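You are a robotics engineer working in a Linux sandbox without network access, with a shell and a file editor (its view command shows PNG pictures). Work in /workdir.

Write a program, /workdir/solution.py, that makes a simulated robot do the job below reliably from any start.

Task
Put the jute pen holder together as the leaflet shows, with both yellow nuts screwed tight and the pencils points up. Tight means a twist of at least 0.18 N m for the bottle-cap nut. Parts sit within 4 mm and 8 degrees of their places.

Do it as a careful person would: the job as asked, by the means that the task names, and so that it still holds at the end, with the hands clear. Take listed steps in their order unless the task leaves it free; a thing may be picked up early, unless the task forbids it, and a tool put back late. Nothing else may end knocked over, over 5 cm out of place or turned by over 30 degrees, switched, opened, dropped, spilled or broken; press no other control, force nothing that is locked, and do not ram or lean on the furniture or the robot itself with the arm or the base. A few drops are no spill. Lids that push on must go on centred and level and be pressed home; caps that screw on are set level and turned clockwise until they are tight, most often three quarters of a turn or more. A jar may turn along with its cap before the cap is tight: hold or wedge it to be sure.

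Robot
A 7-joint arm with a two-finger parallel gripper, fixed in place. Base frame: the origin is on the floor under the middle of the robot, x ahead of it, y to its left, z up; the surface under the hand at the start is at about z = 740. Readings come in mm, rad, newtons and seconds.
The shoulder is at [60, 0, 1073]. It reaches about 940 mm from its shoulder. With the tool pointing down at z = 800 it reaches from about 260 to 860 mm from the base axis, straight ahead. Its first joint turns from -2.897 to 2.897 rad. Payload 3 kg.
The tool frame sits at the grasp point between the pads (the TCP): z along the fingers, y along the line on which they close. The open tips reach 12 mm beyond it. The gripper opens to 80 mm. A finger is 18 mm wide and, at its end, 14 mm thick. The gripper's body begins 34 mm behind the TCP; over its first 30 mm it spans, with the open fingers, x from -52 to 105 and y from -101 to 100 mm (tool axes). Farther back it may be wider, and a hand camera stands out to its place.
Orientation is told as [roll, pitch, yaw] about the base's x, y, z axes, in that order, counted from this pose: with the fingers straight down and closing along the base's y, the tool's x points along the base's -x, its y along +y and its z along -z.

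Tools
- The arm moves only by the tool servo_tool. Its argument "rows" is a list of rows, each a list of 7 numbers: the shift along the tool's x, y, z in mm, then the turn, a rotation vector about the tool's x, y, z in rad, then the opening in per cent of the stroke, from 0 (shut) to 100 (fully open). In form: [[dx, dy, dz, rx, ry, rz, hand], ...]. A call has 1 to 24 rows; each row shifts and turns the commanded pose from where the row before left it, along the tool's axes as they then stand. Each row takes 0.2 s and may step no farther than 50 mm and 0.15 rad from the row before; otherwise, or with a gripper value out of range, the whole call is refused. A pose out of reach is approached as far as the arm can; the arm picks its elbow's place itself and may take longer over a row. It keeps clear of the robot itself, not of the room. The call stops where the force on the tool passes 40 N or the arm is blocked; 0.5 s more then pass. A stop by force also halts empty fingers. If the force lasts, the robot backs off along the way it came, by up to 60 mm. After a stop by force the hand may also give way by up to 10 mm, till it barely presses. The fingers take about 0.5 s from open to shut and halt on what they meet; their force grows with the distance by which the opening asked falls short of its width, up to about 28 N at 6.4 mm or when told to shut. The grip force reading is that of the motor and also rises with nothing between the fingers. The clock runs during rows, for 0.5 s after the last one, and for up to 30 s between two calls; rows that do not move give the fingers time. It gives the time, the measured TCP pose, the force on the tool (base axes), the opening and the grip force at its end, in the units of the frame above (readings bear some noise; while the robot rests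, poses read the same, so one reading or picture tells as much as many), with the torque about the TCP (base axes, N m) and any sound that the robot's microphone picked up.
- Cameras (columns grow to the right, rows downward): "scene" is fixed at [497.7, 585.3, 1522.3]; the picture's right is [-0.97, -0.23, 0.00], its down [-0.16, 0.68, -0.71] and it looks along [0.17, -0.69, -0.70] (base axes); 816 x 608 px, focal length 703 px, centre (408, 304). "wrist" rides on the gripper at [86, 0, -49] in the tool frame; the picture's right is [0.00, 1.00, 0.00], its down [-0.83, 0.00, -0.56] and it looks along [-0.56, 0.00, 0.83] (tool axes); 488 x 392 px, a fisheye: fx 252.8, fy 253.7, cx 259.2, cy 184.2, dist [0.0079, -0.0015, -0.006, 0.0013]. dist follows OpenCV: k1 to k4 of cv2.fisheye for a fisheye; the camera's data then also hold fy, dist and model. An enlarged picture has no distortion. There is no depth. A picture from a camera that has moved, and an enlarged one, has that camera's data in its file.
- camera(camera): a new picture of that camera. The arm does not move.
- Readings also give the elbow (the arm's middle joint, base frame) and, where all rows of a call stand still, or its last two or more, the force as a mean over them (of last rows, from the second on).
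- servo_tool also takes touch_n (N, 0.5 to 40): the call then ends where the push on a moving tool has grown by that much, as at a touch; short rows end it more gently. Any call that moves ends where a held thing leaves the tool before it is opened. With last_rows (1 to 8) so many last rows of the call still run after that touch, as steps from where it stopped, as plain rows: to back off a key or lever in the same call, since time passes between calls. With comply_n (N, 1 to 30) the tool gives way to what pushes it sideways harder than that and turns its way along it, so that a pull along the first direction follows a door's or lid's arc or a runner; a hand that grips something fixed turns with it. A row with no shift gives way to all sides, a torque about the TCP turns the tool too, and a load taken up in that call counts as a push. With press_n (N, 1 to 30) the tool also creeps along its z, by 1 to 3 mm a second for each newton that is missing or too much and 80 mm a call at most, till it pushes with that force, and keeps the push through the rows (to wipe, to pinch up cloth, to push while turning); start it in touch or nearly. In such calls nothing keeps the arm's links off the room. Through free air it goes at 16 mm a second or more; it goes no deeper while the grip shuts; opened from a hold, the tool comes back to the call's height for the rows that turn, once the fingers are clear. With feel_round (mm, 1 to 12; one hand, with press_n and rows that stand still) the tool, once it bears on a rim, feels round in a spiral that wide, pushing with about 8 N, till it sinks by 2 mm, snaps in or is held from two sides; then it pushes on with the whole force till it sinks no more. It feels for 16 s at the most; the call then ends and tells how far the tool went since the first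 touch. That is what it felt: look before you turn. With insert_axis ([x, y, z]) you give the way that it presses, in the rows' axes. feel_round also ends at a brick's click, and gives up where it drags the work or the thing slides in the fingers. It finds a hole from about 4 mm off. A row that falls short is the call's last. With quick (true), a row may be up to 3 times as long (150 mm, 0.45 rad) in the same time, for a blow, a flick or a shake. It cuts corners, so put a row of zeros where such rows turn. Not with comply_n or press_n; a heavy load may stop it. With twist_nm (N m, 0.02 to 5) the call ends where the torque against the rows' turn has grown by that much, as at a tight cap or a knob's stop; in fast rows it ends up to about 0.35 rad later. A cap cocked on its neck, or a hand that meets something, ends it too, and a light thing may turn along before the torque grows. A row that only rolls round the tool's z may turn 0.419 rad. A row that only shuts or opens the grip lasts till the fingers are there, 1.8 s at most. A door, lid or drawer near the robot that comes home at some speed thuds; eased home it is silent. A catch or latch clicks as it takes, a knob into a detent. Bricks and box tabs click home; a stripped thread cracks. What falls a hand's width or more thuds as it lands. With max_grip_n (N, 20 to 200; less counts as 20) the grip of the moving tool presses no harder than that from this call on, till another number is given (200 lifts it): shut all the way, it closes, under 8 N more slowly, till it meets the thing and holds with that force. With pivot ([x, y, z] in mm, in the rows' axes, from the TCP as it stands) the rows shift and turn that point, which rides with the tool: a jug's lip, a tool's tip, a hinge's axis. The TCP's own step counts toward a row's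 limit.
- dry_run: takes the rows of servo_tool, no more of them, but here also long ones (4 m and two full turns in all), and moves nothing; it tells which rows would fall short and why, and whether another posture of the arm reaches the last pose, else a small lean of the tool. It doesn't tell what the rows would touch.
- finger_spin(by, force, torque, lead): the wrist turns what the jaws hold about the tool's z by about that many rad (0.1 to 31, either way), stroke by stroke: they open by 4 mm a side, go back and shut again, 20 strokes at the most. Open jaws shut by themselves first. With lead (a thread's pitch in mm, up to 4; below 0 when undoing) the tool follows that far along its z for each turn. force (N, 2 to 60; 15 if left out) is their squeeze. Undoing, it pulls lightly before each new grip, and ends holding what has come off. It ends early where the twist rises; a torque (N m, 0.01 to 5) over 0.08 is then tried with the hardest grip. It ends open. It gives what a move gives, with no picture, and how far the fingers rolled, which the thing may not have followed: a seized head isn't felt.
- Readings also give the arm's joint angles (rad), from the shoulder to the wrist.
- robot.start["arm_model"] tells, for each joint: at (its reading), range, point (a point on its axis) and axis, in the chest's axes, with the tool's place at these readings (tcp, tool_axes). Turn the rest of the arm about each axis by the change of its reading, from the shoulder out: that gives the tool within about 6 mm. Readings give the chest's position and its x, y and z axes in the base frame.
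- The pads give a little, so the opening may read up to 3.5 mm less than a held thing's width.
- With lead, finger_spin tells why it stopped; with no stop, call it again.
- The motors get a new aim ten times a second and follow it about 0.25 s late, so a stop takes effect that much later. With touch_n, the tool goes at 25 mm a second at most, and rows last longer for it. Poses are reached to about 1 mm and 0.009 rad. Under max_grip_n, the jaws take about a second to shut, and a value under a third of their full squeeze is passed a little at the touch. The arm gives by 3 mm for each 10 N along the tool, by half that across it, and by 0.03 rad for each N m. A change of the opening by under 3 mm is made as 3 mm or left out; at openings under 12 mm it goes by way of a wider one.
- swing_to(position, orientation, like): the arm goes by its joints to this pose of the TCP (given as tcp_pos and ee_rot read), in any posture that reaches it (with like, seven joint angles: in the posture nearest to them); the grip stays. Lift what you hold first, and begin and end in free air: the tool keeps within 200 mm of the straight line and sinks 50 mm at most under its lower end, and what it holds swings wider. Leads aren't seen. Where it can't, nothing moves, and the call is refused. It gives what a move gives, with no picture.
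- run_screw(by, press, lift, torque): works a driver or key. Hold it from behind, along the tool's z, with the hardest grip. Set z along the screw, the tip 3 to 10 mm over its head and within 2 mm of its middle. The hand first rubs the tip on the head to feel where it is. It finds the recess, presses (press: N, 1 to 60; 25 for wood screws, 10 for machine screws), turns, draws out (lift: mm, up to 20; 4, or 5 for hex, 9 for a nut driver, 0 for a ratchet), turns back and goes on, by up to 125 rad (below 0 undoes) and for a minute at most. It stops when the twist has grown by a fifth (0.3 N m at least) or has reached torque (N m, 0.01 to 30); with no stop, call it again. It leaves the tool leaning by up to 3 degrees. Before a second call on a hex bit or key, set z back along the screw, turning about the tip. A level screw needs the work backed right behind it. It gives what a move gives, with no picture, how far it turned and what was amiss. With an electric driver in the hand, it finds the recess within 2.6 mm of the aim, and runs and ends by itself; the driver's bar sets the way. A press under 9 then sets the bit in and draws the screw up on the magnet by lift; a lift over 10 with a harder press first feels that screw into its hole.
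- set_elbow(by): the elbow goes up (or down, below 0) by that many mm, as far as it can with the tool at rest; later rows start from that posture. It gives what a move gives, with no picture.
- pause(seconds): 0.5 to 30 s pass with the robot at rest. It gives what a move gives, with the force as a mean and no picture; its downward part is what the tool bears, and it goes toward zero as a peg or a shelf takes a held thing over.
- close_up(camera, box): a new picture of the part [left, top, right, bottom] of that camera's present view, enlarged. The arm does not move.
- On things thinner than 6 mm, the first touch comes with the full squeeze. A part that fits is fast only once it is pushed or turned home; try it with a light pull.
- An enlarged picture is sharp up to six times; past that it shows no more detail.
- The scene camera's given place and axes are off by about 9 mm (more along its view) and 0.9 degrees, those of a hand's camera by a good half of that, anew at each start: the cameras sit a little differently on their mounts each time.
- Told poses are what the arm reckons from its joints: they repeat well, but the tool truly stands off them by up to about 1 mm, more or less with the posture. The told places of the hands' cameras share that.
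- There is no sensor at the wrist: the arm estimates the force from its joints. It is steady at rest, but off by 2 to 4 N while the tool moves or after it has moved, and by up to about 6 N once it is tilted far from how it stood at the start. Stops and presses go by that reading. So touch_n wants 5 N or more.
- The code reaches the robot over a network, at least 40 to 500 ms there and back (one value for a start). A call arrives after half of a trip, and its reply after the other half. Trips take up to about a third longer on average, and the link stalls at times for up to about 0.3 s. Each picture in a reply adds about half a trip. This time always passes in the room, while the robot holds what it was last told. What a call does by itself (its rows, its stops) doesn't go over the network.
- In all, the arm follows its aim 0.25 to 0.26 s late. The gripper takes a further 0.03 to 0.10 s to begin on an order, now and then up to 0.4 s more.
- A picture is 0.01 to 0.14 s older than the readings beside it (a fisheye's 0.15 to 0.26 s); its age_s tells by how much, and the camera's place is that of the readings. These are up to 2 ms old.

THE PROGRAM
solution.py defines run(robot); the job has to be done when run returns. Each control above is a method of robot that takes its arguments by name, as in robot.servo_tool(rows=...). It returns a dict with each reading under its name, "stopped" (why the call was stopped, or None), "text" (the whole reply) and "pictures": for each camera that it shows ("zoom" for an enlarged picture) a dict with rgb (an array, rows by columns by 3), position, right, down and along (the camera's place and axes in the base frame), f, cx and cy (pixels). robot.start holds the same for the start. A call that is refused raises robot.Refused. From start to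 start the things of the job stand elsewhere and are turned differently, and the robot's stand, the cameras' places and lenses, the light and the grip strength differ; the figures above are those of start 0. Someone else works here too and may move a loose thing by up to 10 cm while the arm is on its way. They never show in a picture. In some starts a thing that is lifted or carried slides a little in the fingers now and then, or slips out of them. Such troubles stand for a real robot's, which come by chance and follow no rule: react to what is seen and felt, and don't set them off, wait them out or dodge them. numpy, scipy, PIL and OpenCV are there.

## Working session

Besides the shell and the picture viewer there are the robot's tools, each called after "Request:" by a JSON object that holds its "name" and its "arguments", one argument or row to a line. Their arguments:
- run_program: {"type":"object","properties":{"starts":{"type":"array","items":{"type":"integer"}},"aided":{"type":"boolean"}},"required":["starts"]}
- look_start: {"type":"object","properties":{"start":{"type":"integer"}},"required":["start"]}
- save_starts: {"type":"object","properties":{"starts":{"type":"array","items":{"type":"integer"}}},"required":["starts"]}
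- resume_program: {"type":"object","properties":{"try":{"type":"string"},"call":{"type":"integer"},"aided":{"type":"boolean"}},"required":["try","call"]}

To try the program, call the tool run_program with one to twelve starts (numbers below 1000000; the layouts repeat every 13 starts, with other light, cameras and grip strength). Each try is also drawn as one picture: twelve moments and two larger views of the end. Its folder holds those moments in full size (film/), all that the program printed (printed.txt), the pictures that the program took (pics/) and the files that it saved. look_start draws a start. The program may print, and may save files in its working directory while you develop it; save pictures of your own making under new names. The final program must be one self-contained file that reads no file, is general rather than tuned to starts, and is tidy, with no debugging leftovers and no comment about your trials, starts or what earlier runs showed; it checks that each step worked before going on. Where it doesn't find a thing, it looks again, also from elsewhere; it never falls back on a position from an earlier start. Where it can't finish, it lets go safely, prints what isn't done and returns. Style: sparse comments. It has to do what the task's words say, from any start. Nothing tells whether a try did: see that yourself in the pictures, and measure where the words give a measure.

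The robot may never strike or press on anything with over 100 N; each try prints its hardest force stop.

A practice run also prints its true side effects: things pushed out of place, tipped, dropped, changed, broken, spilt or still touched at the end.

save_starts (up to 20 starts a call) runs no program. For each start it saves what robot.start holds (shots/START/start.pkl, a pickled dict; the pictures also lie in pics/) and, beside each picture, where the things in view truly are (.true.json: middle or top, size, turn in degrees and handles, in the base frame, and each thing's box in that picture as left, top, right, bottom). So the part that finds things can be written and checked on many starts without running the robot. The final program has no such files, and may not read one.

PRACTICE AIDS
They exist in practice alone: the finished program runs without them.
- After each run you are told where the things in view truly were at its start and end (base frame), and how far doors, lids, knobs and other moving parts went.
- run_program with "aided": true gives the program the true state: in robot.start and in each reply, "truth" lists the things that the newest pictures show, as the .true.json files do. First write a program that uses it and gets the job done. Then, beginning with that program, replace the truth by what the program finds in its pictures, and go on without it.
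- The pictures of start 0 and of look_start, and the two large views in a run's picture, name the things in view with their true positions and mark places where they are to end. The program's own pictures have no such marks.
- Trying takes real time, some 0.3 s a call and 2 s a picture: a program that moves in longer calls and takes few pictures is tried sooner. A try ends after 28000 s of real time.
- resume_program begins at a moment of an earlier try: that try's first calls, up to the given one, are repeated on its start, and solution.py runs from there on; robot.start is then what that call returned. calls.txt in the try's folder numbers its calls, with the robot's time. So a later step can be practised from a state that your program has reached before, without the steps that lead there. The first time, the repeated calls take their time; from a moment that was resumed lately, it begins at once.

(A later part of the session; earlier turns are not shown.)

```bash
cd /workdir; cat src/a_core.py src/b_view.py src/c_solid.py
```

```text
"""Assembles the jute pen holder: cans, reels, yoke, nuts, bangles, dividers, pencils."""
import functools
import itertools

import cv2
import numpy as np
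from scipy import ndimage
from scipy.spatial import cKDTree
from scipy.spatial.transform import Rotation

EX, EY, EZ = np.eye(3)
DOWN = np.diag([-1.0, 1.0, -1.0])
DEG = np.pi / 180


class Setback(Exception):
    """Something went wrong that another attempt may put right."""


# ---------------------------------------------------------------- geometry

def unit(v):
    v = np.asarray(v, float)
    return v / np.maximum(np.linalg.norm(v, axis=-1, keepdims=True), 1e-12)


def wrap(angle):
    return (angle + np.pi) % (2 * np.pi) - np.pi


def rot(vector):
    x, y, z = vector
    angle = (x * x + y * y + z * z) ** 0.5
    if angle < 1e-12:
        return np.eye(3)
    k = np.array([[0, -z, y], [z, 0, -x], [-y, x, 0]]) / angle
    return np.eye(3) + np.sin(angle) * k + (1 - np.cos(angle)) * (k @ k)


def rotvec(matrix):
    return Rotation.from_matrix(matrix).as_rotvec()


def angle_between(a, b):
    return np.linalg.norm(rotvec(a.R.T @ b.R))


class Pose:
    def __init__(self, p=(0, 0, 0), R=None):
        self.p = np.array(p, float)
        self.R = np.eye(3) if R is None else np.array(R, float)

    def __mul__(self, other):
        return Pose(self.p + self.R @ other.p, self.R @ other.R)

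    def __call__(self, points):
        return np.asarray(points, float) @ self.R.T + self.p

    def inv(self):
        return Pose(-self.R.T @ self.p, self.R.T)

    def moved(self, shift):
        return Pose(self.p + shift, self.R)

    def up(self, height):
        return self.moved(EZ * height)

    def turned(self, angle, about):
        turn = rot(EZ * angle)
        return Pose(about + turn @ (self.p - about), turn @ self.R)

    def nudged(self, d):
        return self * Pose(d[:3], rot(d[3:6]))

    @property
    def yaw(self):
        return np.arctan2(self.R[1, 0], self.R[0, 0])

    @property
    def lean(self):
        return np.arccos(np.clip(abs(self.R[2, 2]), 0, 1))


def flat(x, y, z, yaw=0.0):
    return Pose((x, y, z), rot(EZ * yaw))


def tool_axes(yaw, tilt=0.0, roll=0.0):
    """Fingers down; a positive tilt lowers the camera's side."""
    return rot(EZ * yaw) @ rot(-EY * tilt) @ rot(EX * roll) @ DOWN


def reading_pose(reading):
    return Pose(reading["tcp_pos"], Rotation.from_euler("xyz", reading["ee_rot"]).as_matrix() @ DOWN)


# ---------------------------------------------------------------- kinematics

ARM_LENGTH, WRIST_OFFSET, WRIST_LENGTH = 719, 88, 207


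class Kinematics:
    def __init__(self, start):
        model = start["arm_model"]
        chest = Pose(start["chest position"], np.array(start["chest axes"]).T)
        self.at = np.array(model["at"])
        self.range = np.array(model["range"])
        self.range[3, 0] = 0.45
        self.points = chest(model["point"])
        self.axes = unit(np.array(model["axis"]) @ chest.R.T)
        self.tool = reading_pose(start)
        self.shoulder = self.points[0]

    def forward(self, q):
        """The tool's pose and each joint's point and axis."""
        R, t = np.eye(3), np.zeros(3)
        points, axes = np.empty((7, 3)), np.empty((7, 3))
        for i in range(7):
            points[i], axes[i] = R @ self.points[i] + t, R @ self.axes[i]
            turn = rot(self.axes[i] * (q[i] - self.at[i]))
            t = t + R @ (self.points[i] - turn @ self.points[i])
            R = R @ turn
        return Pose(t, R) * self.tool, points, axes

    def solve(self, goal, q, margin=0.04, steps=40):
        """Joint angles near q that reach the goal, or None."""
        q = np.array(q, float)
        low, high = self.range[:, 0] + margin, self.range[:, 1] - margin
        for _ in range(steps):
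            pose, points, axes = self.forward(q)
            error = np.r_[(goal.p - pose.p) / 300, rotvec(goal.R @ pose.R.T)]
            if np.abs(error).max() < 1e-3:
                return q
            jacobian = np.vstack([np.cross(axes, pose.p - points).T / 300, axes.T])
            free = np.ones(7, bool)
            for _ in range(3):
                part = jacobian * free
                step = part.T @ np.linalg.solve(part @ part.T + 1e-3 * np.eye(6), error)
                stuck = ((q <= low) & (step < 0)) | ((q >= high) & (step > 0))
                if not stuck.any():
                    break
                free &= ~stuck
            q = np.clip(q + step * min(1, 0.4 / max(np.abs(step).max(), 1e-9)), low, high)
        return None

    def azimuth(self, point):
        return np.arctan2(point[1] - self.shoulder[1], point[0] - self.shoulder[0])

    def slack(self, goal):
        """How much farther (mm) the arm could stretch at this pose."""
        x, y, z = goal.inv()(self.shoulder)
        return ARM_LENGTH - np.hypot(np.hypot(x, y) - WRIST_OFFSET, z + WRIST_LENGTH)

    def posture(self, goal):
        """Joint angles with the elbow up that reach the goal, or None."""
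        if self.slack(goal) < 0:
            return None
        azimuth = self.azimuth(goal((0, 0, -WRIST_LENGTH)))
        roll = wrap(azimuth - np.arctan2(-goal.R[0, 1], goal.R[1, 1]) + 0.78) - 0.78
        return self.solve(goal, [azimuth, 0, 0, 2.1, 0, 1.0, np.clip(roll, -3.5, 1.95)])

    def strain(self, q):
        """Grows as a joint nears its limit."""
        room = np.minimum(q - self.range[:, 0], self.range[:, 1] - q)
        return 8 * np.maximum(0, 0.25 - np.delete(room, 3)).sum()


# ---------------------------------------------------------------- pictures

class View:
    """A picture, the camera's told pose and, for the wrist camera, the tool's pose."""

    def __init__(self, picture, mount=None, width=None):
        self.rgb = np.asarray(picture["rgb"])[..., :3].astype(np.float32)
        u, _, vt = np.linalg.svd(np.array([picture["right"], picture["down"], picture["along"]]).T)
        self.told = Pose(picture["position"], u @ vt)
        self.camera = self.told
        self.tool = self.told * mount.inv() if mount else None
        self.width = width
        self.f = np.array([picture["f"], picture.get("fy", picture["f"])])
        self.centre = np.array([picture["cx"], picture["cy"]])
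        self.dist = picture.get("dist") if picture.get("model") == "fisheye" else None

    def pixels(self, local):
        """Pixel coordinates of points given in the camera's axes."""
        if self.dist is None:
            xy = local[..., :2] / np.maximum(local[..., 2:], 1e-3)
        else:
            r = np.maximum(np.linalg.norm(local[..., :2], axis=-1, keepdims=True), 1e-9)
            t = np.arctan2(r, local[..., 2:])
            xy = local[..., :2] / r * t * np.polyval([*self.dist[::-1], 1], t * t)
        return xy * self.f + self.centre - 0.5

    def project(self, points, camera=None):
        camera = camera or self.camera
        return self.pixels((np.asarray(points, float) - camera.p) @ camera.R)

    def rays(self, uv):
        """Directions of pixels in the camera's axes."""
        xy = (uv + 0.5 - self.centre) / self.f
        if self.dist is None:
            return unit(np.column_stack([xy, np.ones(len(xy))]))
        r = np.maximum(np.linalg.norm(xy, axis=1), 1e-9)
        t = np.linspace(0, 1.5, 200)
        t = np.interp(r, t * np.polyval([*self.dist[::-1], 1], t * t), t)
        return np.column_stack([xy / r[:, None] * np.sin(t)[:, None], np.cos(t)])

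    def uncovered(self, things, spare=1):
        """Which pixels show none of these things."""
        h, w = self.rgb.shape[:2]
        uv = np.mgrid[1:h:3, 1:w:3][::-1]
        rays = self.rays(uv.reshape(2, -1).T)
        free = np.isinf(cast(things, self.camera.p, rays @ self.camera.R.T)[0]) & (rays[:, 2] > 0.5)
        free = ndimage.minimum_filter(free.reshape(uv.shape[1:]), 2 * spare + 1)
        return cv2.resize(free.astype(np.uint8), (w, h), interpolation=cv2.INTER_NEAREST) > 0

    def inside(self, uv, border=1):
        h, w = self.rgb.shape[:2]
        u, v = uv[..., 0], uv[..., 1]
        return (u >= border) & (v >= border) & (u <= w - 1 - border) & (v <= h - 1 - border)

    def sample(self, uv, image=None):
        image = self.rgb if image is None else image
        grid = np.clip(uv, -1e4, 1e4).astype(np.float32).reshape(-1, uv.shape[-2], 2)
        out = cv2.remap(image, grid, None, cv2.INTER_LINEAR, borderMode=cv2.BORDER_REPLICATE)
        return out.reshape(uv.shape[:-1] + image.shape[2:])


# ---------------------------------------------------------------- solids

class Solid:
    """A box or an upright cylinder of one paint, perhaps with holes."""

    def __init__(self, round_, pose, half, paint, holes=()):
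        self.round, self.pose, self.half = round_, pose, np.array(half, float)
        self.paint, self.holes = paint, holes

    def squashed(self, factor):
        return Solid(self.round, self.pose, self.half * (1, factor, 1), self.paint,
                     [hole.squashed(factor) for hole in self.holes])

    def span(self, origin, rays):
        """Where rays enter and leave it."""
        o, d = (origin - self.pose.p) @ self.pose.R, rays @ self.pose.R
        d = np.where(np.abs(d) < 1e-9, 1e-9, d)
        a, b = (-self.half - o) / d, (self.half - o) / d
        enter, leave = np.minimum(a, b).max(1), np.maximum(a, b).min(1)
        if self.round:
            o, d = o[:2] / self.half[:2], d[:, :2] / self.half[:2]
            dd = (d ** 2).sum(1)
            middle = -(d @ o) / dd
            square = middle ** 2 - (o @ o - 1) / dd
            root = np.sqrt(np.maximum(square, 0))
            enter = np.where(square > 0, np.maximum(enter, middle - root), np.inf)
            leave = np.minimum(leave, middle + root)
        return enter, leave

    def hit(self, origin, rays):
        """Depth and paint of what rays meet first."""
        enter, leave = self.span(origin, rays)
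        paint = np.full(len(rays), self.paint, "U8")
        for hole in self.holes:
            a, b = hole.span(origin, rays)
            through = (a <= enter + 1e-3) & (b > enter)
            enter = np.where(through, b + 1e-3, enter)
            paint[through] = hole.paint
        return np.where((enter < leave) & (enter > 0), enter, np.inf), paint

    def edges(self, eye, step):
        """Points and tangents along its rims and outlines."""
        lines = []
        points, tangents = [], []
        if self.round:
            a, b, h = self.half
            angles = np.linspace(0, 2 * np.pi, max(16, int(2 * np.pi * a / step)), endpoint=False)
            c, s = np.cos(angles), np.sin(angles)
            for z in (-h, h):
                points.append(np.column_stack([a * c, b * s, np.full(len(c), z)]))
                tangents.append(unit(np.column_stack([-a * s, b * c, 0 * c])))
            e = (eye - self.pose.p) @ self.pose.R / self.half
            away = np.hypot(e[0], e[1])
            if away > 1:
                for side in (-1, 1):
                    angle = np.arctan2(e[1], e[0]) + side * np.arccos(1 / away)
                    lines.append((np.array([a * np.cos(angle), b * np.sin(angle), 0]), 2))
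        else:
            for axis in range(3):
                for signs in itertools.product((-1, 1), repeat=2):
                    lines.append((np.insert(signs, axis, 0) * self.half, axis))
        for middle, axis in lines:
            n = max(1, int(2 * self.half[axis] / step))
            along = ((np.arange(n) + 0.5) / n * 2 - 1) * self.half[axis]
            points.append(middle + np.outer(along, np.eye(3)[axis]))
            tangents.append(np.tile(np.eye(3)[axis], (n, 1)))
        return self.pose(np.vstack(points)), np.vstack(tangents) @ self.pose.R.T

    def cloud(self):
        step = 3 if self.half.max() < 140 else 10
        x, y, z = (np.linspace(-h, h, int(2 * h / step) + 2) for h in self.half)
        if self.round:
            r = self.half[0]
            turns = np.linspace(0, 2 * np.pi, int(2 * np.pi * r / step) + 6, endpoint=False)
            polar = [(r, h) for h in z] + [(a, h) for a in np.arange(r - step, 0, -step) for h in z[[0, -1]]]
            points = np.vstack([np.column_stack([a * np.cos(turns), a * np.sin(turns), h + 0 * turns])
                                for a, h in polar])
        else:
            faces = (x[[0, -1]], y, z), (x, y[[0, -1]], z), (x, y, z[[0, -1]])
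            points = np.vstack([np.stack(np.meshgrid(*face), -1).reshape(-1, 3) for face in faces])
        points = self.pose(points)
        return points[self.distance(points) < 0.1]

    def distance(self, points):
        q = np.abs((points - self.pose.p) @ self.pose.R)
        if self.round:
            q = np.stack([np.hypot(q[..., 0], q[..., 1]), q[..., 2]], -1) - self.half[1:]
        else:
            q = q - self.half
        distance = np.linalg.norm(np.maximum(q, 0), axis=-1) + np.minimum(q.max(-1), 0)
        for hole in self.holes:
            if hole.half[0] > 15:
                q = (points - hole.pose.p) @ hole.pose.R
                distance = np.maximum(distance, hole.half[0] - np.hypot(q[..., 0], q[..., 1]))
        return distance


def box(xs, ys, zs, paint="", holes=()):
    limits = np.array([xs, ys, zs], float)
    return Solid(False, Pose(limits.mean(1)), np.abs(limits[:, 1] - limits[:, 0]) / 2, paint, holes)


def disc(radius, zs, paint="", at=(0, 0), holes=()):
    return Solid(True, Pose((*at, np.mean(zs))), (radius, radius, (zs[1] - zs[0]) / 2), paint, holes)


def tube(outer, inner, zs, paint, at=(0, 0), lining=None):
    return disc(outer, zs, paint, at, [disc(inner, zs, lining or paint, at)])


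class Thing:
    parked = False

    def __init__(self, kind, solids, pose):
        self.kind, self.solids, self.pose = kind, solids, pose

    def points(self):
        return self.pose(np.vstack([solid.cloud for solid in self.solids]))

    def at(self, pose):
        return Thing(self.kind, self.solids, pose)

    def distance(self, points):
        local = self.pose.inv()(points)
        return np.min([solid.distance(local) for solid in self.solids], 0)


def cast(things, eye, rays):
    """Depth, paint and owner of what each ray meets first."""
    depth = np.full(len(rays), np.inf)
    paint = np.full(len(rays), "", "U8")
    owner = np.full(len(rays), -1)
    for i, thing in enumerate(things):
        origin, local = thing.pose.inv()(eye), rays @ thing.pose.R
        for solid in thing.solids:
            d, p = solid.hit(origin, local)
            nearer = d < depth
            depth[nearer], paint[nearer], owner[nearer] = d[nearer], p[nearer], i
    return depth, paint, owner
```

```bash
cd /workdir; cat src/d_parts.py src/e_fit.py
```

```text
# ---------------------------------------------------------------- the kit and the hand (mm)

SIDES = (-1, 1)
SLAB, BLOCK_TOP, COLLAR_TOP, STUD_TOP = 18, 46, 30, 66
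ROW, CAN_X, STUD_X, HOLE_Y, HOLE_X = 16, 33, 105, -41, 42
TALL, SHORT, REEL, YOKE, NUT, BANGLE, DIVIDER, EARS, PENCIL = 117, 70, 34, 5, 15, 12, 56, 16, 135


def countersunk(at):
    return disc(5.5, (BLOCK_TOP - 1.25, BLOCK_TOP), "block", at), disc(4.35, (SLAB + 2, BLOCK_TOP - 1.25), "hole", at)


def can(height):
    return [disc(24.9, (1.5, height - 0.8), "twine", holes=[disc(21.1, (2, height - 0.8), "copper")])]


def divider(paint, slot_up):
    thick, middle, top = (-1.9, 1.9), DIVIDER / 2, DIVIDER
    solids = [box((s * 2.5, s * 19.7), thick, (0, top - EARS), paint) for s in SIDES]
    solids += [box((s * 2.5, s * 25), thick, (top - EARS, top), paint) for s in SIDES]
    return solids + [box((-2.6, 2.6), thick, (0, middle) if slot_up else (middle, top), paint)]


def pencil(paint):
    """Its z runs from the butt to the point."""
    cone = [disc(3.2 - 0.56 * i, (116.5 + 3 * i, 119.5 + 3 * i), "cedar") for i in range(4)]
    return [disc(3.5, (0, 116.5), paint), *cone, disc(0.7, (128.5, PENCIL))]


SHAPES = {
    "base": [
        box((-124.7, 124.7), (-54.8, 54.8), (2.6, SLAB), "marble"),
        box((-61.9, 61.9), (HOLE_Y - 10.8, HOLE_Y + 10.8), (SLAB, BLOCK_TOP), "block",
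            [hole for i in (-1, 0, 1) for hole in countersunk((i * HOLE_X, HOLE_Y))]),
        *(tube(29.25, 26.4, (SLAB, COLLAR_TOP - 1.3), "brass", (s * CAN_X, ROW)) for s in SIDES),
        *(disc(2.95, (SLAB, STUD_TOP - 0.8), "steel", (s * STUD_X, ROW)) for s in SIDES)],
    "tall can": can(TALL),
    "short can": can(SHORT),
    "reel": [disc(13.4, (0.2, 3.6), "beech"),
             disc(12.7, (3.6, REEL - 3.8), "thread", holes=[disc(3.6, (5, REEL - 3.8), "hole")]),
             disc(13.4, (REEL - 3.8, REEL - 0.3), "beech", holes=[disc(3.6, (0, REEL - 0.3), "hole")])],
    "yoke": [box((-66, 66), (-34.1, 34.1), (0.8, 4.2), "teal",
                 [disc(26.35, (0.8, 4.2), "teal", (s * CAN_X, 0)) for s in SIDES]),
             *(box((s * 66, s * 121), (-16.1, 16.1), (0.8, 4.2), "teal",
                   [disc(4.1, (0.8, 4.2), "teal", (s * STUD_X, 0))]) for s in SIDES)],
    "nut": [disc(14.95, (0.1, NUT - 0.8), "yellow")],
    "red bangle": [tube(29.85, 26.3, (0.9, BANGLE - 1.1), "red")],
    "green bangle": [tube(29.85, 26.3, (0.9, BANGLE - 1.1), "green")],
    "orange divider": divider("orange", True),
    "blue divider": divider("blue", False),
    "leaflet": [Solid(False, Pose(R=rot(EX * -28.5 * DEG)) * Pose((0, 1, 150)), (211, 1, 150), "paper"),
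                box((-211, 211), (150, 230), (0, 120))],
    "cradle": [*(box((s * 55, s * 65), (-34, 34), (0, 16)) for s in SIDES), box((-55, 55), (-7, 7), (0, 6))],
    "divider rack": [box((-30, 30), (-41, 41), (0, 17))],
    "pencil rack": [box((-43, 43), (-51, 51), (0, 4)),
                    *(box((s * 33, s * 43), (-51, 51), (4, 14.5)) for s in SIDES)],
    **{paint + " pencil": pencil(paint) for paint in ("red", "yellow", "blue")},
}


def part(kind, pose):
    return Thing(kind, SHAPES[kind], pose)


def fingers(opening, painted=False):
    pad, side = ("pad", "finger") if painted else ("", "")
    solids = []
    for s in SIDES:
        y = opening / 2
        solids += [box((-8.5, 8.5), (s * y, s * (y + 9.8)), (-5.5, 10.2), pad),
                   box((-8.5, 8.5), (s * (y + 9.8), s * (y + 14.8)), (-5.5, 10.2), side),
                   box((-10.5, 10.5), (s * (y + 8), s * (y + 20)), (-16, -4.5)),
                   box((-11, 11), (s * (y + 10), s * (y + 26)), (-36, -16))]
    return solids


def hand_body():
    camera = Solid(False, Pose((87, 0, -64), rot(EY * -34 * DEG)), (13, 13, 13), "")
    stalk = Solid(False, Pose((54, 0, -82), rot(EY * -24 * DEG)), (28, 6, 6), "")
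    return [box((-20, 20), (-101, 101), (-50, -34)), box((-25, 25), (-103, 101), (-80, -50)),
            box((-31, 31), (-104, 101), (-112, -80)), box((-52, -28), (-17, 17), (-85, -44)),
            camera, stalk, disc(45, (-175, -108)), box((-22, 22), (-100, 96), (-152, -112))]


HAND = hand_body()


# ---------------------------------------------------------------- fitting outlines

# hue and its tolerance in degrees, least and most saturation
PAINTS = {
    "teal": (177, 20, 0.28, 1.0),
    "green": (105, 45, 0.28, 1.0),
    "red": (2, 13, 0.46, 1.0),
    "yellow": (49, 11, 0.52, 1.0),
    "orange": (22, 10, 0.64, 1.0),
    "blue": (226, 20, 0.28, 1.0),
    "brass": (48, 9, 0.38, 1.0),
    "block": (18, 9, 0.24, 0.70),
    "copper": (14, 18, 0.72, 1.0),
    "beech": (38, 7, 0.28, 0.62),
    "cedar": (35, 12, 0.15, 0.58),
    "twine": (31, 9, 0.22, 0.60),
    "wood": (31, 6, 0.24, 0.54),
    "marble": (0, 180, 0.0, 0.22),
    "paper": (0, 180, 0.0, 0.20),
    "thread": (0, 180, 0.0, 0.32),
    "steel": (0, 180, 0.0, 0.28),
    "finger": (0, 180, 0.0, 0.25),
}
WOOD = np.array([1.0, 0.8, 0.59])
DARK = ("hole", "pad")
CLOSE_TO_WOOD = ("beech", "cedar", "twine")
BLEACHED = ("yellow", "orange", "red", "beech")


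def soft(x):
    return 0.5 + 0.5 * np.tanh(x)


def likeness(rgb, paint):
    hue, tolerance, least, most = PAINTS[paint]
    hsv = cv2.cvtColor(np.ascontiguousarray(rgb, np.float32), cv2.COLOR_RGB2HSV)
    glare = soft((rgb[..., 0] - 238) / 8) if paint in BLEACHED else 0
    off = np.abs((hsv[..., 0] - hue - 8 * glare + 180) % 360 - 180)
    like = soft((tolerance + 8 * glare - off) / 2.5) if tolerance < 180 else np.ones_like(off)
    if least > 0:
        like = like * soft((hsv[..., 1] - least * (1 - 0.45 * glare)) / 0.05)
    if most < 1:
        like = like * soft((most - hsv[..., 1]) / 0.05)
    return like


def white_balance(views):
    """Gains that give the commonest colour, the table's, its usual tint."""
    pixels = np.vstack([view.rgb[view.clear][::7] for view in views]) + 1
    tints, tint = np.log(pixels / pixels[:, :1]), np.log(WOOD)
    for reach in (0.4, 0.15, 0.08, 0.08):
        near = np.abs(tints - tint).max(1) < reach
        if near.any():
            tint = np.median(tints[near], 0)
    return (WOOD / np.exp(tint)).astype(np.float32)


def side_score(paint, beyond, near, far):
    """How well colours on the two sides of an edge fit a paint on the near side."""
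    if paint in DARK:
        return soft(np.log((far.sum(-1) + 20) / (near.sum(-1) + 20)) / 0.15 - 1)
    if paint not in PAINTS or (paint, beyond) == ("twine", "copper"):
        return np.ones(near.shape[:-1])
    score = 0.05 + 0.95 * likeness(near, paint)
    if not beyond and paint not in CLOSE_TO_WOOD:
        score = score * (1 - 0.8 * likeness(far, paint))
    return score


class Outline:
    """Points where a thing's paint meets another in one view."""

    def __init__(self, view, camera, thing, others=(), step=2.0):
        self.view = view
        eye = thing.pose.inv()(camera.p)
        shapes = [s for solid in thing.solids if solid.paint for s in (solid, *solid.holes)]
        found = [shape.edges(eye, step) for shape in shapes]
        self.shape = np.concatenate([np.full(len(p), i) for i, (p, _) in enumerate(found)])
        self.points, tangents = (np.vstack(column) for column in zip(*found))
        self.across = unit(np.cross(tangents, self.points - eye))
        uv = view.project(thing.pose(self.points), camera)
        ahead = (thing.pose(self.points) - camera.p) @ camera.R[:, 2] > 10
        tangents = tangents[self.keep(view.inside(uv, 6) & ahead)]

        world, across = thing.pose(self.points), self.across @ thing.pose.R.T
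        reach = np.linalg.norm(world - camera.p, axis=1)
        offsets = np.array([-1.0, -0.04, 0.04, 1.0])
        rays = unit(world + offsets[:, None, None] * across - camera.p).reshape(-1, 3)
        depth, paint, owner = (a.reshape(4, -1) for a in cast([thing, *others], camera.p, rays))
        mine = (owner[1:3] == 0) & (np.abs(depth[1:3] - reach) < 2.5)
        clean = (paint[0] == paint[1]) & (paint[2] == paint[3]) & (paint[1] != paint[2])
        covered = ((owner > 0) & (depth < reach - 2.5)).any(0)
        painted = (mine & (paint[1:3] != "")).any(0)
        self.paints, self.foreign = paint[1:3].T, owner[1:3].T > 0
        tangents = tangents[self.keep(painted & clean & ~covered)]

        self.uv = view.project(thing.pose(self.points), camera)
        self.along = unit(view.project(thing.pose(self.points + 0.1 * tangents), camera) - self.uv)
        outward = (view.project(thing.pose(self.points + 0.1 * self.across), camera) - self.uv) * 10
        self.normal = self.along[:, ::-1] * (1, -1)
        self.scale = (outward * self.normal).sum(1)
        self.normal *= np.sign(self.scale)[:, None]
        self.scale = np.abs(self.scale)

    def keep(self, mask):
        for name in ("points", "across", "shape", "paints", "foreign"):
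            if hasattr(self, name):
                setattr(self, name, getattr(self, name)[mask])
        return mask

    def scan(self, reach, taps):
        """Scores each place within reach (mm) across the outline as the edge."""
        self.pitch = np.maximum(reach * self.scale / taps, 0.7)
        self.taps = taps
        offsets = np.arange(-taps - 3, taps + 4) * self.pitch[:, None]
        line = self.uv[:, None] + offsets[..., None] * self.normal[:, None]
        spread = np.maximum(0.3 * self.scale, 1)[:, None, None] * self.along[:, None]
        colour = np.mean([self.view.sample(line + k * spread) for k in (-1, -0.5, 0, 0.5, 1)], 0)
        slope = ndimage.gaussian_filter1d(colour, 1.1, axis=1, order=1)[:, 3:-3]
        self.slope = np.linalg.norm(slope, axis=-1)
        contrast = self.slope / (colour[:, 3:-3].mean(-1) + 25)
        self.score = contrast / (contrast + 0.04) * self.view.inside(line[:, 3:-3])
        for a, b in set(map(tuple, self.paints)):
            rows = (self.paints == (a, b)).all(1)
            before, after = colour[rows, :-6], colour[rows, 6:]
            for side, fits in enumerate((side_score(a, b, before, after), side_score(b, a, after, before))):
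                self.score[rows] *= np.maximum(fits, 0.35 * self.foreign[rows, side, None])

    def match(self, expected, width):
        """Takes the best edge near each expected offset (pixels)."""
        rows = np.arange(len(self.uv))
        slope = self.slope
        peak = np.zeros(slope.shape, bool)
        peak[:, 1:-1] = (slope[:, 1:-1] >= slope[:, :-2]) & (slope[:, 1:-1] > slope[:, 2:])
        offsets = np.arange(-self.taps, self.taps + 1) * self.pitch[:, None]
        width = np.maximum(width * self.scale, 1.5 * self.pitch)[:, None]
        value = peak * self.score * np.exp(-0.5 * ((offsets - expected[:, None]) / width) ** 2)
        best = np.clip(value.argmax(1), 1, 2 * self.taps - 1)
        a, b, c = (slope[rows, best + k] for k in (-1, 0, 1))
        fine = np.clip(0.5 * (a - c) / np.minimum(a - 2 * b + c, -1e-6), -0.5, 0.5)
        self.offset = offsets[rows, best] + fine * self.pitch
        self.weight = self.score[rows, best] * (value[rows, best] > 0.03)

    def shift(self, camera, pose):
        return ((self.view.project(pose(self.points), camera) - self.uv) * self.normal).sum(1)


class Sight:
    """A thing in a view; place(x) gives the camera's and the thing's pose for parameters x."""

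    def __init__(self, view, thing, place, others=(), step=2.0):
        self.view, self.thing, self.place, self.others, self.step = view, thing, place, others, step

    def outline(self, x):
        camera, pose = self.place(x)
        outline = Outline(self.view, camera, self.thing.at(pose), self.others, self.step)
        nudges = np.eye(len(x)) * 1e-4
        outline.jacobian = np.column_stack([outline.shift(*self.place(x + d)) / 1e-4 for d in nudges])
        return outline


def fit(sights, sigma, trials=None, reaches=(2.5, 1.0), x=None):
    """Parameters that lay the outlines on the pictures' edges, and the share of them that fits."""
    sigma = np.asarray(sigma, float)
    x = np.zeros(len(sigma)) if x is None else np.array(x, float)
    if trials is not None:
        total = np.zeros(len(trials))
        for o in (sight.outline(x) for sight in sights):
            if len(o.uv):
                shifts = trials @ o.jacobian.T
                o.scan(np.percentile(np.abs(shifts / o.scale).max(0), 80) + 1, 30)
                score = ndimage.maximum_filter1d(o.score, 3, axis=1)
                index = np.rint(shifts / o.pitch).astype(int) + o.taps
                valid = (index >= 0) & (index <= 2 * o.taps)
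                total += (score[np.arange(len(o.uv)), np.clip(index, 0, 2 * o.taps)] * valid).sum(1)
        x = x + trials[(total * np.exp(-((trials / sigma) ** 2).sum(1) / 60)).argmax()]
    share = 0.0
    for reach in reaches:
        outlines = [o for o in (sight.outline(x) for sight in sights) if len(o.uv)]
        if sum(len(o.uv) for o in outlines) < 10:
            return x, 0.0
        for o in outlines:
            o.scan(reach, 14)
        scale = np.concatenate([o.scale for o in outlines])
        jacobian = np.vstack([o.jacobian for o in outlines]) / scale[:, None]
        step = np.zeros(len(x))
        for width in reach * np.array([0.7, 0.4, 0.25]):
            for o in outlines:
                o.match(o.jacobian @ step, width)
            offset = np.concatenate([o.offset for o in outlines]) / scale
            weight = np.concatenate([o.weight for o in outlines])
            noise = np.hypot(0.5 * width, 0.4 / scale)
            for _ in range(4):
                error = offset - jacobian @ step
                w = weight / (1 + (error / noise) ** 2) ** 2 / (2 * noise) ** 2
                normal = (jacobian.T * w) @ jacobian + np.diag(sigma ** -2)
                step = np.linalg.solve(normal, jacobian.T @ (w * offset) - x / sigma ** 2)
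        x = x + step
        error = offset - jacobian @ step
        share = np.mean(np.clip(weight * 5 - 0.75, 0, 1) * (np.abs(error) < np.hypot(0.4, 0.8 / scale)))
    return x, float(share)


def grid(size, **axes):
    """Trial parameters: for each index ('i0', ...) a pair of reach and spacing."""
    ranges = [np.zeros(1)] * size
    for name, (reach, spacing) in axes.items():
        n = int(round(reach / spacing))
        ranges[int(name[1:])] = np.arange(-n, n + 1) * spacing
    return np.array(list(itertools.product(*ranges)))
```

```bash
cd /workdir; cat src/f_arm.py src/g_chart.py src/g_world.py
```

```text
# ---------------------------------------------------------------- arm and cameras

class Arm:
    def __init__(self, robot):
        self.robot, self.reading = robot, robot.start
        self.kin = Kinematics(robot.start)
        self.aim = self.pose
        self.opening = 80.0

    @property
    def pose(self):
        return reading_pose(self.reading)

    @property
    def joints(self):
        return np.array(self.reading["joint angles"])

    @property
    def width(self):
        return self.reading["grip_width"]

    @property
    def gripping(self):
        return self.reading["grasp_force"] > 2 and self.width > 1.2

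    def rows(self, poses, step, turn):
        rows, last = [], self.aim
        for pose in poses:
            spin = rotvec(last.R.T @ pose.R)
            n = int(np.ceil(max(np.linalg.norm(pose.p - last.p) / step, np.linalg.norm(spin) / turn, 1e-9)))
            for i in range(n):
                shift = (pose.p - last.p) / n @ last.R @ rot(spin * i / n)
                rows.append([*map(float, shift), *map(float, spin / n), self.opening / 0.8])
            last = pose
        return rows

    def send(self, rows, **guard):
        for i in range(0, len(rows), 24):
            self.reading = self.robot.servo_tool(rows=rows[i:i + 24], **guard)
            if self.reading["stopped"]:
                return False
        return True

    def still(self, count):
        return [[0, 0, 0, 0, 0, 0, self.opening / 0.8]] * count

    def move(self, *poses, step=40, turn=0.14, rest=2, free=True, **guard):
        """Straight through the poses. A free move ends in the air, where the reading shows the aim."""
        done = self.send(self.rows(poses, step, turn) + self.still(rest), **guard)
        self.aim = self.pose if free or not done else poses[-1]
        return done

    def feel(self, pose, step, push, rest=1):
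        """Towards a pose till the push has grown by so much."""
        return self.move(pose, step=step, rest=rest, free=False, touch_n=push)

    def grip(self, opening):
        self.opening = float(np.clip(opening, 0, 80))
        if not self.send(self.still(2)):
            self.aim = self.pose

    def swing(self, pose, joints):
        angles = Rotation.from_matrix(pose.R @ DOWN).as_euler("xyz")
        try:
            self.reading = self.robot.swing_to(position=pose.p.tolist(), orientation=angles.tolist(),
                                               like=[float(q) for q in joints])
        except self.robot.Refused:
            return False
        self.send(self.still(1))
        self.aim = self.pose
        return True


class Eyes:
    """Takes pictures and corrects them for the wrist camera's mounting and colour cast."""

    def __init__(self, arm):
        self.arm, self.robot = arm, arm.robot
        self.lens = View(self.robot.start["pictures"]["wrist"])
        self.mount, self.pictures = arm.pose.inv() * self.lens.told, 1
        self.correction = np.zeros(6)
        self.gains = np.ones(3, np.float32)

    def camera(self, tool):
        return (tool * self.mount).nudged(self.correction)

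    def correct(self, view):
        view.camera = view.told.nudged(self.correction)
        if view.dist is not None:
            view.clear = view.uncovered([view.hand])
        return view

    def wrist(self, picture):
        view = View(picture)
        view.rgb *= self.gains
        self.pictures += 1
        off = (self.arm.pose * self.mount).inv() * view.told
        self.mount = self.mount.nudged(np.r_[off.p, rotvec(off.R)] / self.pictures)
        view.tool, view.width = view.told * self.mount.inv(), self.arm.width
        view.hand = Thing("hand", HAND + fingers(view.width), view.tool)
        return self.correct(view)

    def wide(self):
        return self.wrist(self.robot.camera(camera="wrist")["pictures"]["wrist"])

    def zoom(self, points, margin):
        """A close-up of these points and of margin (mm) round them."""
        camera = self.camera(self.arm.pose)
        around = np.vstack([camera.R.T[:2], -camera.R.T[:2]]) * margin
        uv = self.lens.project((np.reshape(points, (-1, 1, 3)) + around).reshape(-1, 3), camera)
        size = self.lens.rgb.shape[1::-1]
        low, high = np.clip(uv.min(0), 0, size), np.clip(uv.max(0), 0, size)
        if (high - low).min() < 12:
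            return self.wide()
        reply = self.robot.close_up(camera="wrist", box=[float(v) for v in (*low, *high)])
        return self.wrist(reply["pictures"]["zoom"])

    def looking_at(self, point, axes, distance):
        """The tool's pose that shows the point from that far, clear of the fingers."""
        camera = self.camera(Pose(R=axes))
        return Pose(point - distance * camera.R @ rot(EX * 8 * DEG) @ EZ - camera.p, axes)


# ---------------------------------------------------------------- searching the table

CELL = 2.5
MARKS = ("teal", "green", "red", "yellow", "orange", "blue", "brass", "block", "marble", "copper",
         "hole", "beech", "thread")
# paints that stand out by their brightness, and the size in pixels of the surroundings they are compared with
SHADES = {"hole": 5, "beech": 14, "twine": 25}


def stencil(thing):
    """For each of a thing's paints: its height and where it shows from above."""
    reach = max(np.abs(thing.pose(s.edges(EZ, 10)[0])[:, :2]).max() for s in thing.solids) * 1.15 + 14
    axis = np.arange(-int(reach / CELL), int(reach / CELL) + 1) * CELL
    x, y = np.meshgrid(axis, axis)
    eye = EZ * 2e4
    rays = unit(np.column_stack([x.ravel(), y.ravel(), 0 * x.ravel()]) - eye)
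    paints = cast([thing], eye, rays)[1]
    filled = [Solid(s.round, s.pose, s.half, "") for s in thing.solids]
    heights = eye[2] + rays[:, 2] * cast([Thing("", filled, thing.pose)], eye, rays)[0]
    marks = [paint for paint in MARKS if (paints == paint).sum() > 3] or ["twine"]
    return [(paint, round(np.median(heights[paints == paint])), (paints == paint).reshape(x.shape)) for paint in marks]


class Chart:
    """Wide views laid on level planes, to look for things by their paints."""

    def __init__(self, views, table, centre, reach):
        self.views, self.table = views, table
        axis = np.arange(-reach, reach, CELL)
        self.x, self.y = np.meshgrid(centre[0] + axis, centre[1] + axis)
        self.masks = [view.clear.astype(np.float32) for view in views]
        self.places = {}

    def explain(self, thing):
        """Leaves out the pixels that show this thing."""
        for view, mask in zip(self.views, self.masks):
            mask *= view.uncovered([thing], 0)

    def samples(self, paint, height):
        if height not in self.places:
            points = np.stack([self.x, self.y, np.full(self.x.shape, self.table + height)], -1)
            self.places[height] = [view.project(points).astype(np.float32) for view in self.views]
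        for view, mask, uv in zip(self.views, self.masks, self.places[height]):
            like = likeness(view.rgb, paint) if paint in PAINTS else 1
            if paint in SHADES:
                light = np.log(view.rgb.sum(-1) + 20)
                light -= cv2.GaussianBlur(light, (0, 0), SHADES[paint])
                like = like * (soft((-0.25 - light) / 0.1) if paint in DARK else soft((light - 0.1) / 0.08))
            yield view.sample(uv, like.astype(np.float32)), view.sample(uv, mask) * view.inside(uv)

    def layer(self, paint, height):
        likes, seen = map(np.array, zip(*self.samples(paint, height)))
        count = seen.sum(0)
        return (likes * seen).sum(0) / (count + 0.3), count / (count + 0.3)

    def find(self, thing, yaws, count):
        """The likeliest poses, with scores, of a thing that rests on the table as given."""
        layers = [(*self.layer(paint, height), mask) for paint, height, mask in stencil(thing)]
        best, turn = np.full(self.x.shape, -1.0), np.zeros(self.x.shape)
        for yaw in yaws:
            score = 0
            for like, seen, mask in layers:
                spin = cv2.getRotationMatrix2D((len(mask) // 2,) * 2, -yaw / DEG, 1)
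                inner = cv2.warpAffine(mask.astype(np.float32), spin, mask.shape)
                away = ndimage.distance_transform_edt(inner < 0.5) * CELL
                outer = ((away > 4) & (away < 11)).astype(np.float32)
                shown = np.maximum(cv2.filter2D(seen, -1, inner / inner.sum()), 0.6)
                score = score + cv2.filter2D(like, -1, inner / inner.sum() - outer / outer.sum()) / shown
            better = score > best
            best[better], turn[better] = score[better], yaw
        found = []
        for _ in range(count):
            at = np.unravel_index(best.argmax(), best.shape)
            found.append((best[at] / len(layers), flat(self.x[at], self.y[at], self.table, turn[at]) * thing.pose))
            best[np.hypot(self.x - self.x[at], self.y - self.y[at]) < 26] = -1
        return found


# ---------------------------------------------------------------- what stands where

class Skyline:
    """How high things stand at and near each place."""

    def __init__(self, points, table, walls):
        self.walls = walls
        heights = np.full((400, 400), float(table))
        np.maximum.at(heights, self.cells(points), points[:, 2])
        self.heights = ndimage.maximum_filter(heights, 7)

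    @staticmethod
    def cells(points):
        return tuple(np.clip(points[:, :2] // 6 + 200, 0, 399).astype(int).T)

    def headroom(self, points):
        return (points[:, 2] - self.heights[self.cells(points)]).min()

    def room(self, points):
        return min([self.headroom(points)] + [wall.distance(points).min() + 6 for wall in self.walls])


class World:
    def __init__(self, table):
        self.table = table
        self.base, self.middle = None, np.array([450.0, 0.0, table])
        self.loose, self.fitted, self.fixed, self.walls = [], [], [], []
        self.clutter = self.bare = np.zeros((0, 2))
        self.mishaps = []

    def things(self, *without):
        everything = [self.base, *self.fitted, *self.loose, *self.fixed]
        return [thing for thing in everything if thing and thing not in without]

    def around(self, point, *without):
        return [thing for thing in self.things(*without) if thing.distance(point) < 130]

    def move_base(self, pose):
        shift = pose * self.base.pose.inv()
        for thing in (self.base, *self.fitted):
            thing.pose = shift * thing.pose

    def obstacles(self, point, *without, reach=300):
        """Points of what surely stands near a point, and of how low and how high unknown things may stand."""
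        layers = [np.column_stack([self.clutter, np.full(len(self.clutter), self.table + h)]) for h in (24, 53)]
        things = [thing for thing in self.things(*without) + self.walls if thing not in without]
        known = np.vstack([np.zeros((0, 3)), *(thing.points() for thing in things)])
        return [p[np.linalg.norm(p[:, :2] - point[:2], axis=1) < reach] for p in (known, *layers)]

    def skyline(self):
        return Skyline(np.vstack(self.obstacles(np.zeros(3), *self.walls, reach=np.inf)), self.table, self.walls)

    def arm_room(self, tool, joints):
        """How far wrist and forearm keep from the walls and the leaflet."""
        points = np.vstack([np.linspace(joints[3], joints[5], 5), tool([(0, 0, -200), (0, 0, -265)])])
        big = self.walls + [thing for thing in self.fixed if thing.kind == "leaflet"]
        return min([100] + [thing.distance(points).min() - 70 for thing in big])

    def ill_luck(self, tool):
        """How often the hand has been blocked on its way to about this pose."""
        return sum(np.linalg.norm((tool.p - other.p)[:2]) < 25 and angle_between(tool, other) < 0.25
                   for other in self.mishaps)

    def hidden(self, eye, points, *without):
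        """The share of these points that other things hide."""
        away = np.reshape(points, (-1, 3)) - eye
        return np.mean(cast(self.things(*without), eye, unit(away))[0] < np.linalg.norm(away, axis=1) - 3)

    def free_spot(self, near, shoulder, *without):
        """A bare place on the table that is easy to reach."""
        taken = np.vstack(self.obstacles(near, *without, reach=np.inf))[:, :2]
        room = cKDTree(taken).query(self.bare)[0]
        radius = np.linalg.norm(self.bare - shoulder[:2], axis=1)
        cost = np.linalg.norm(self.bare - near[:2], axis=1) + 5 * np.maximum(np.abs(radius - 550) - 120, 0)
        return np.r_[self.bare[(cost + 20 * np.maximum(95 - room, 0)).argmin()], self.table]
```

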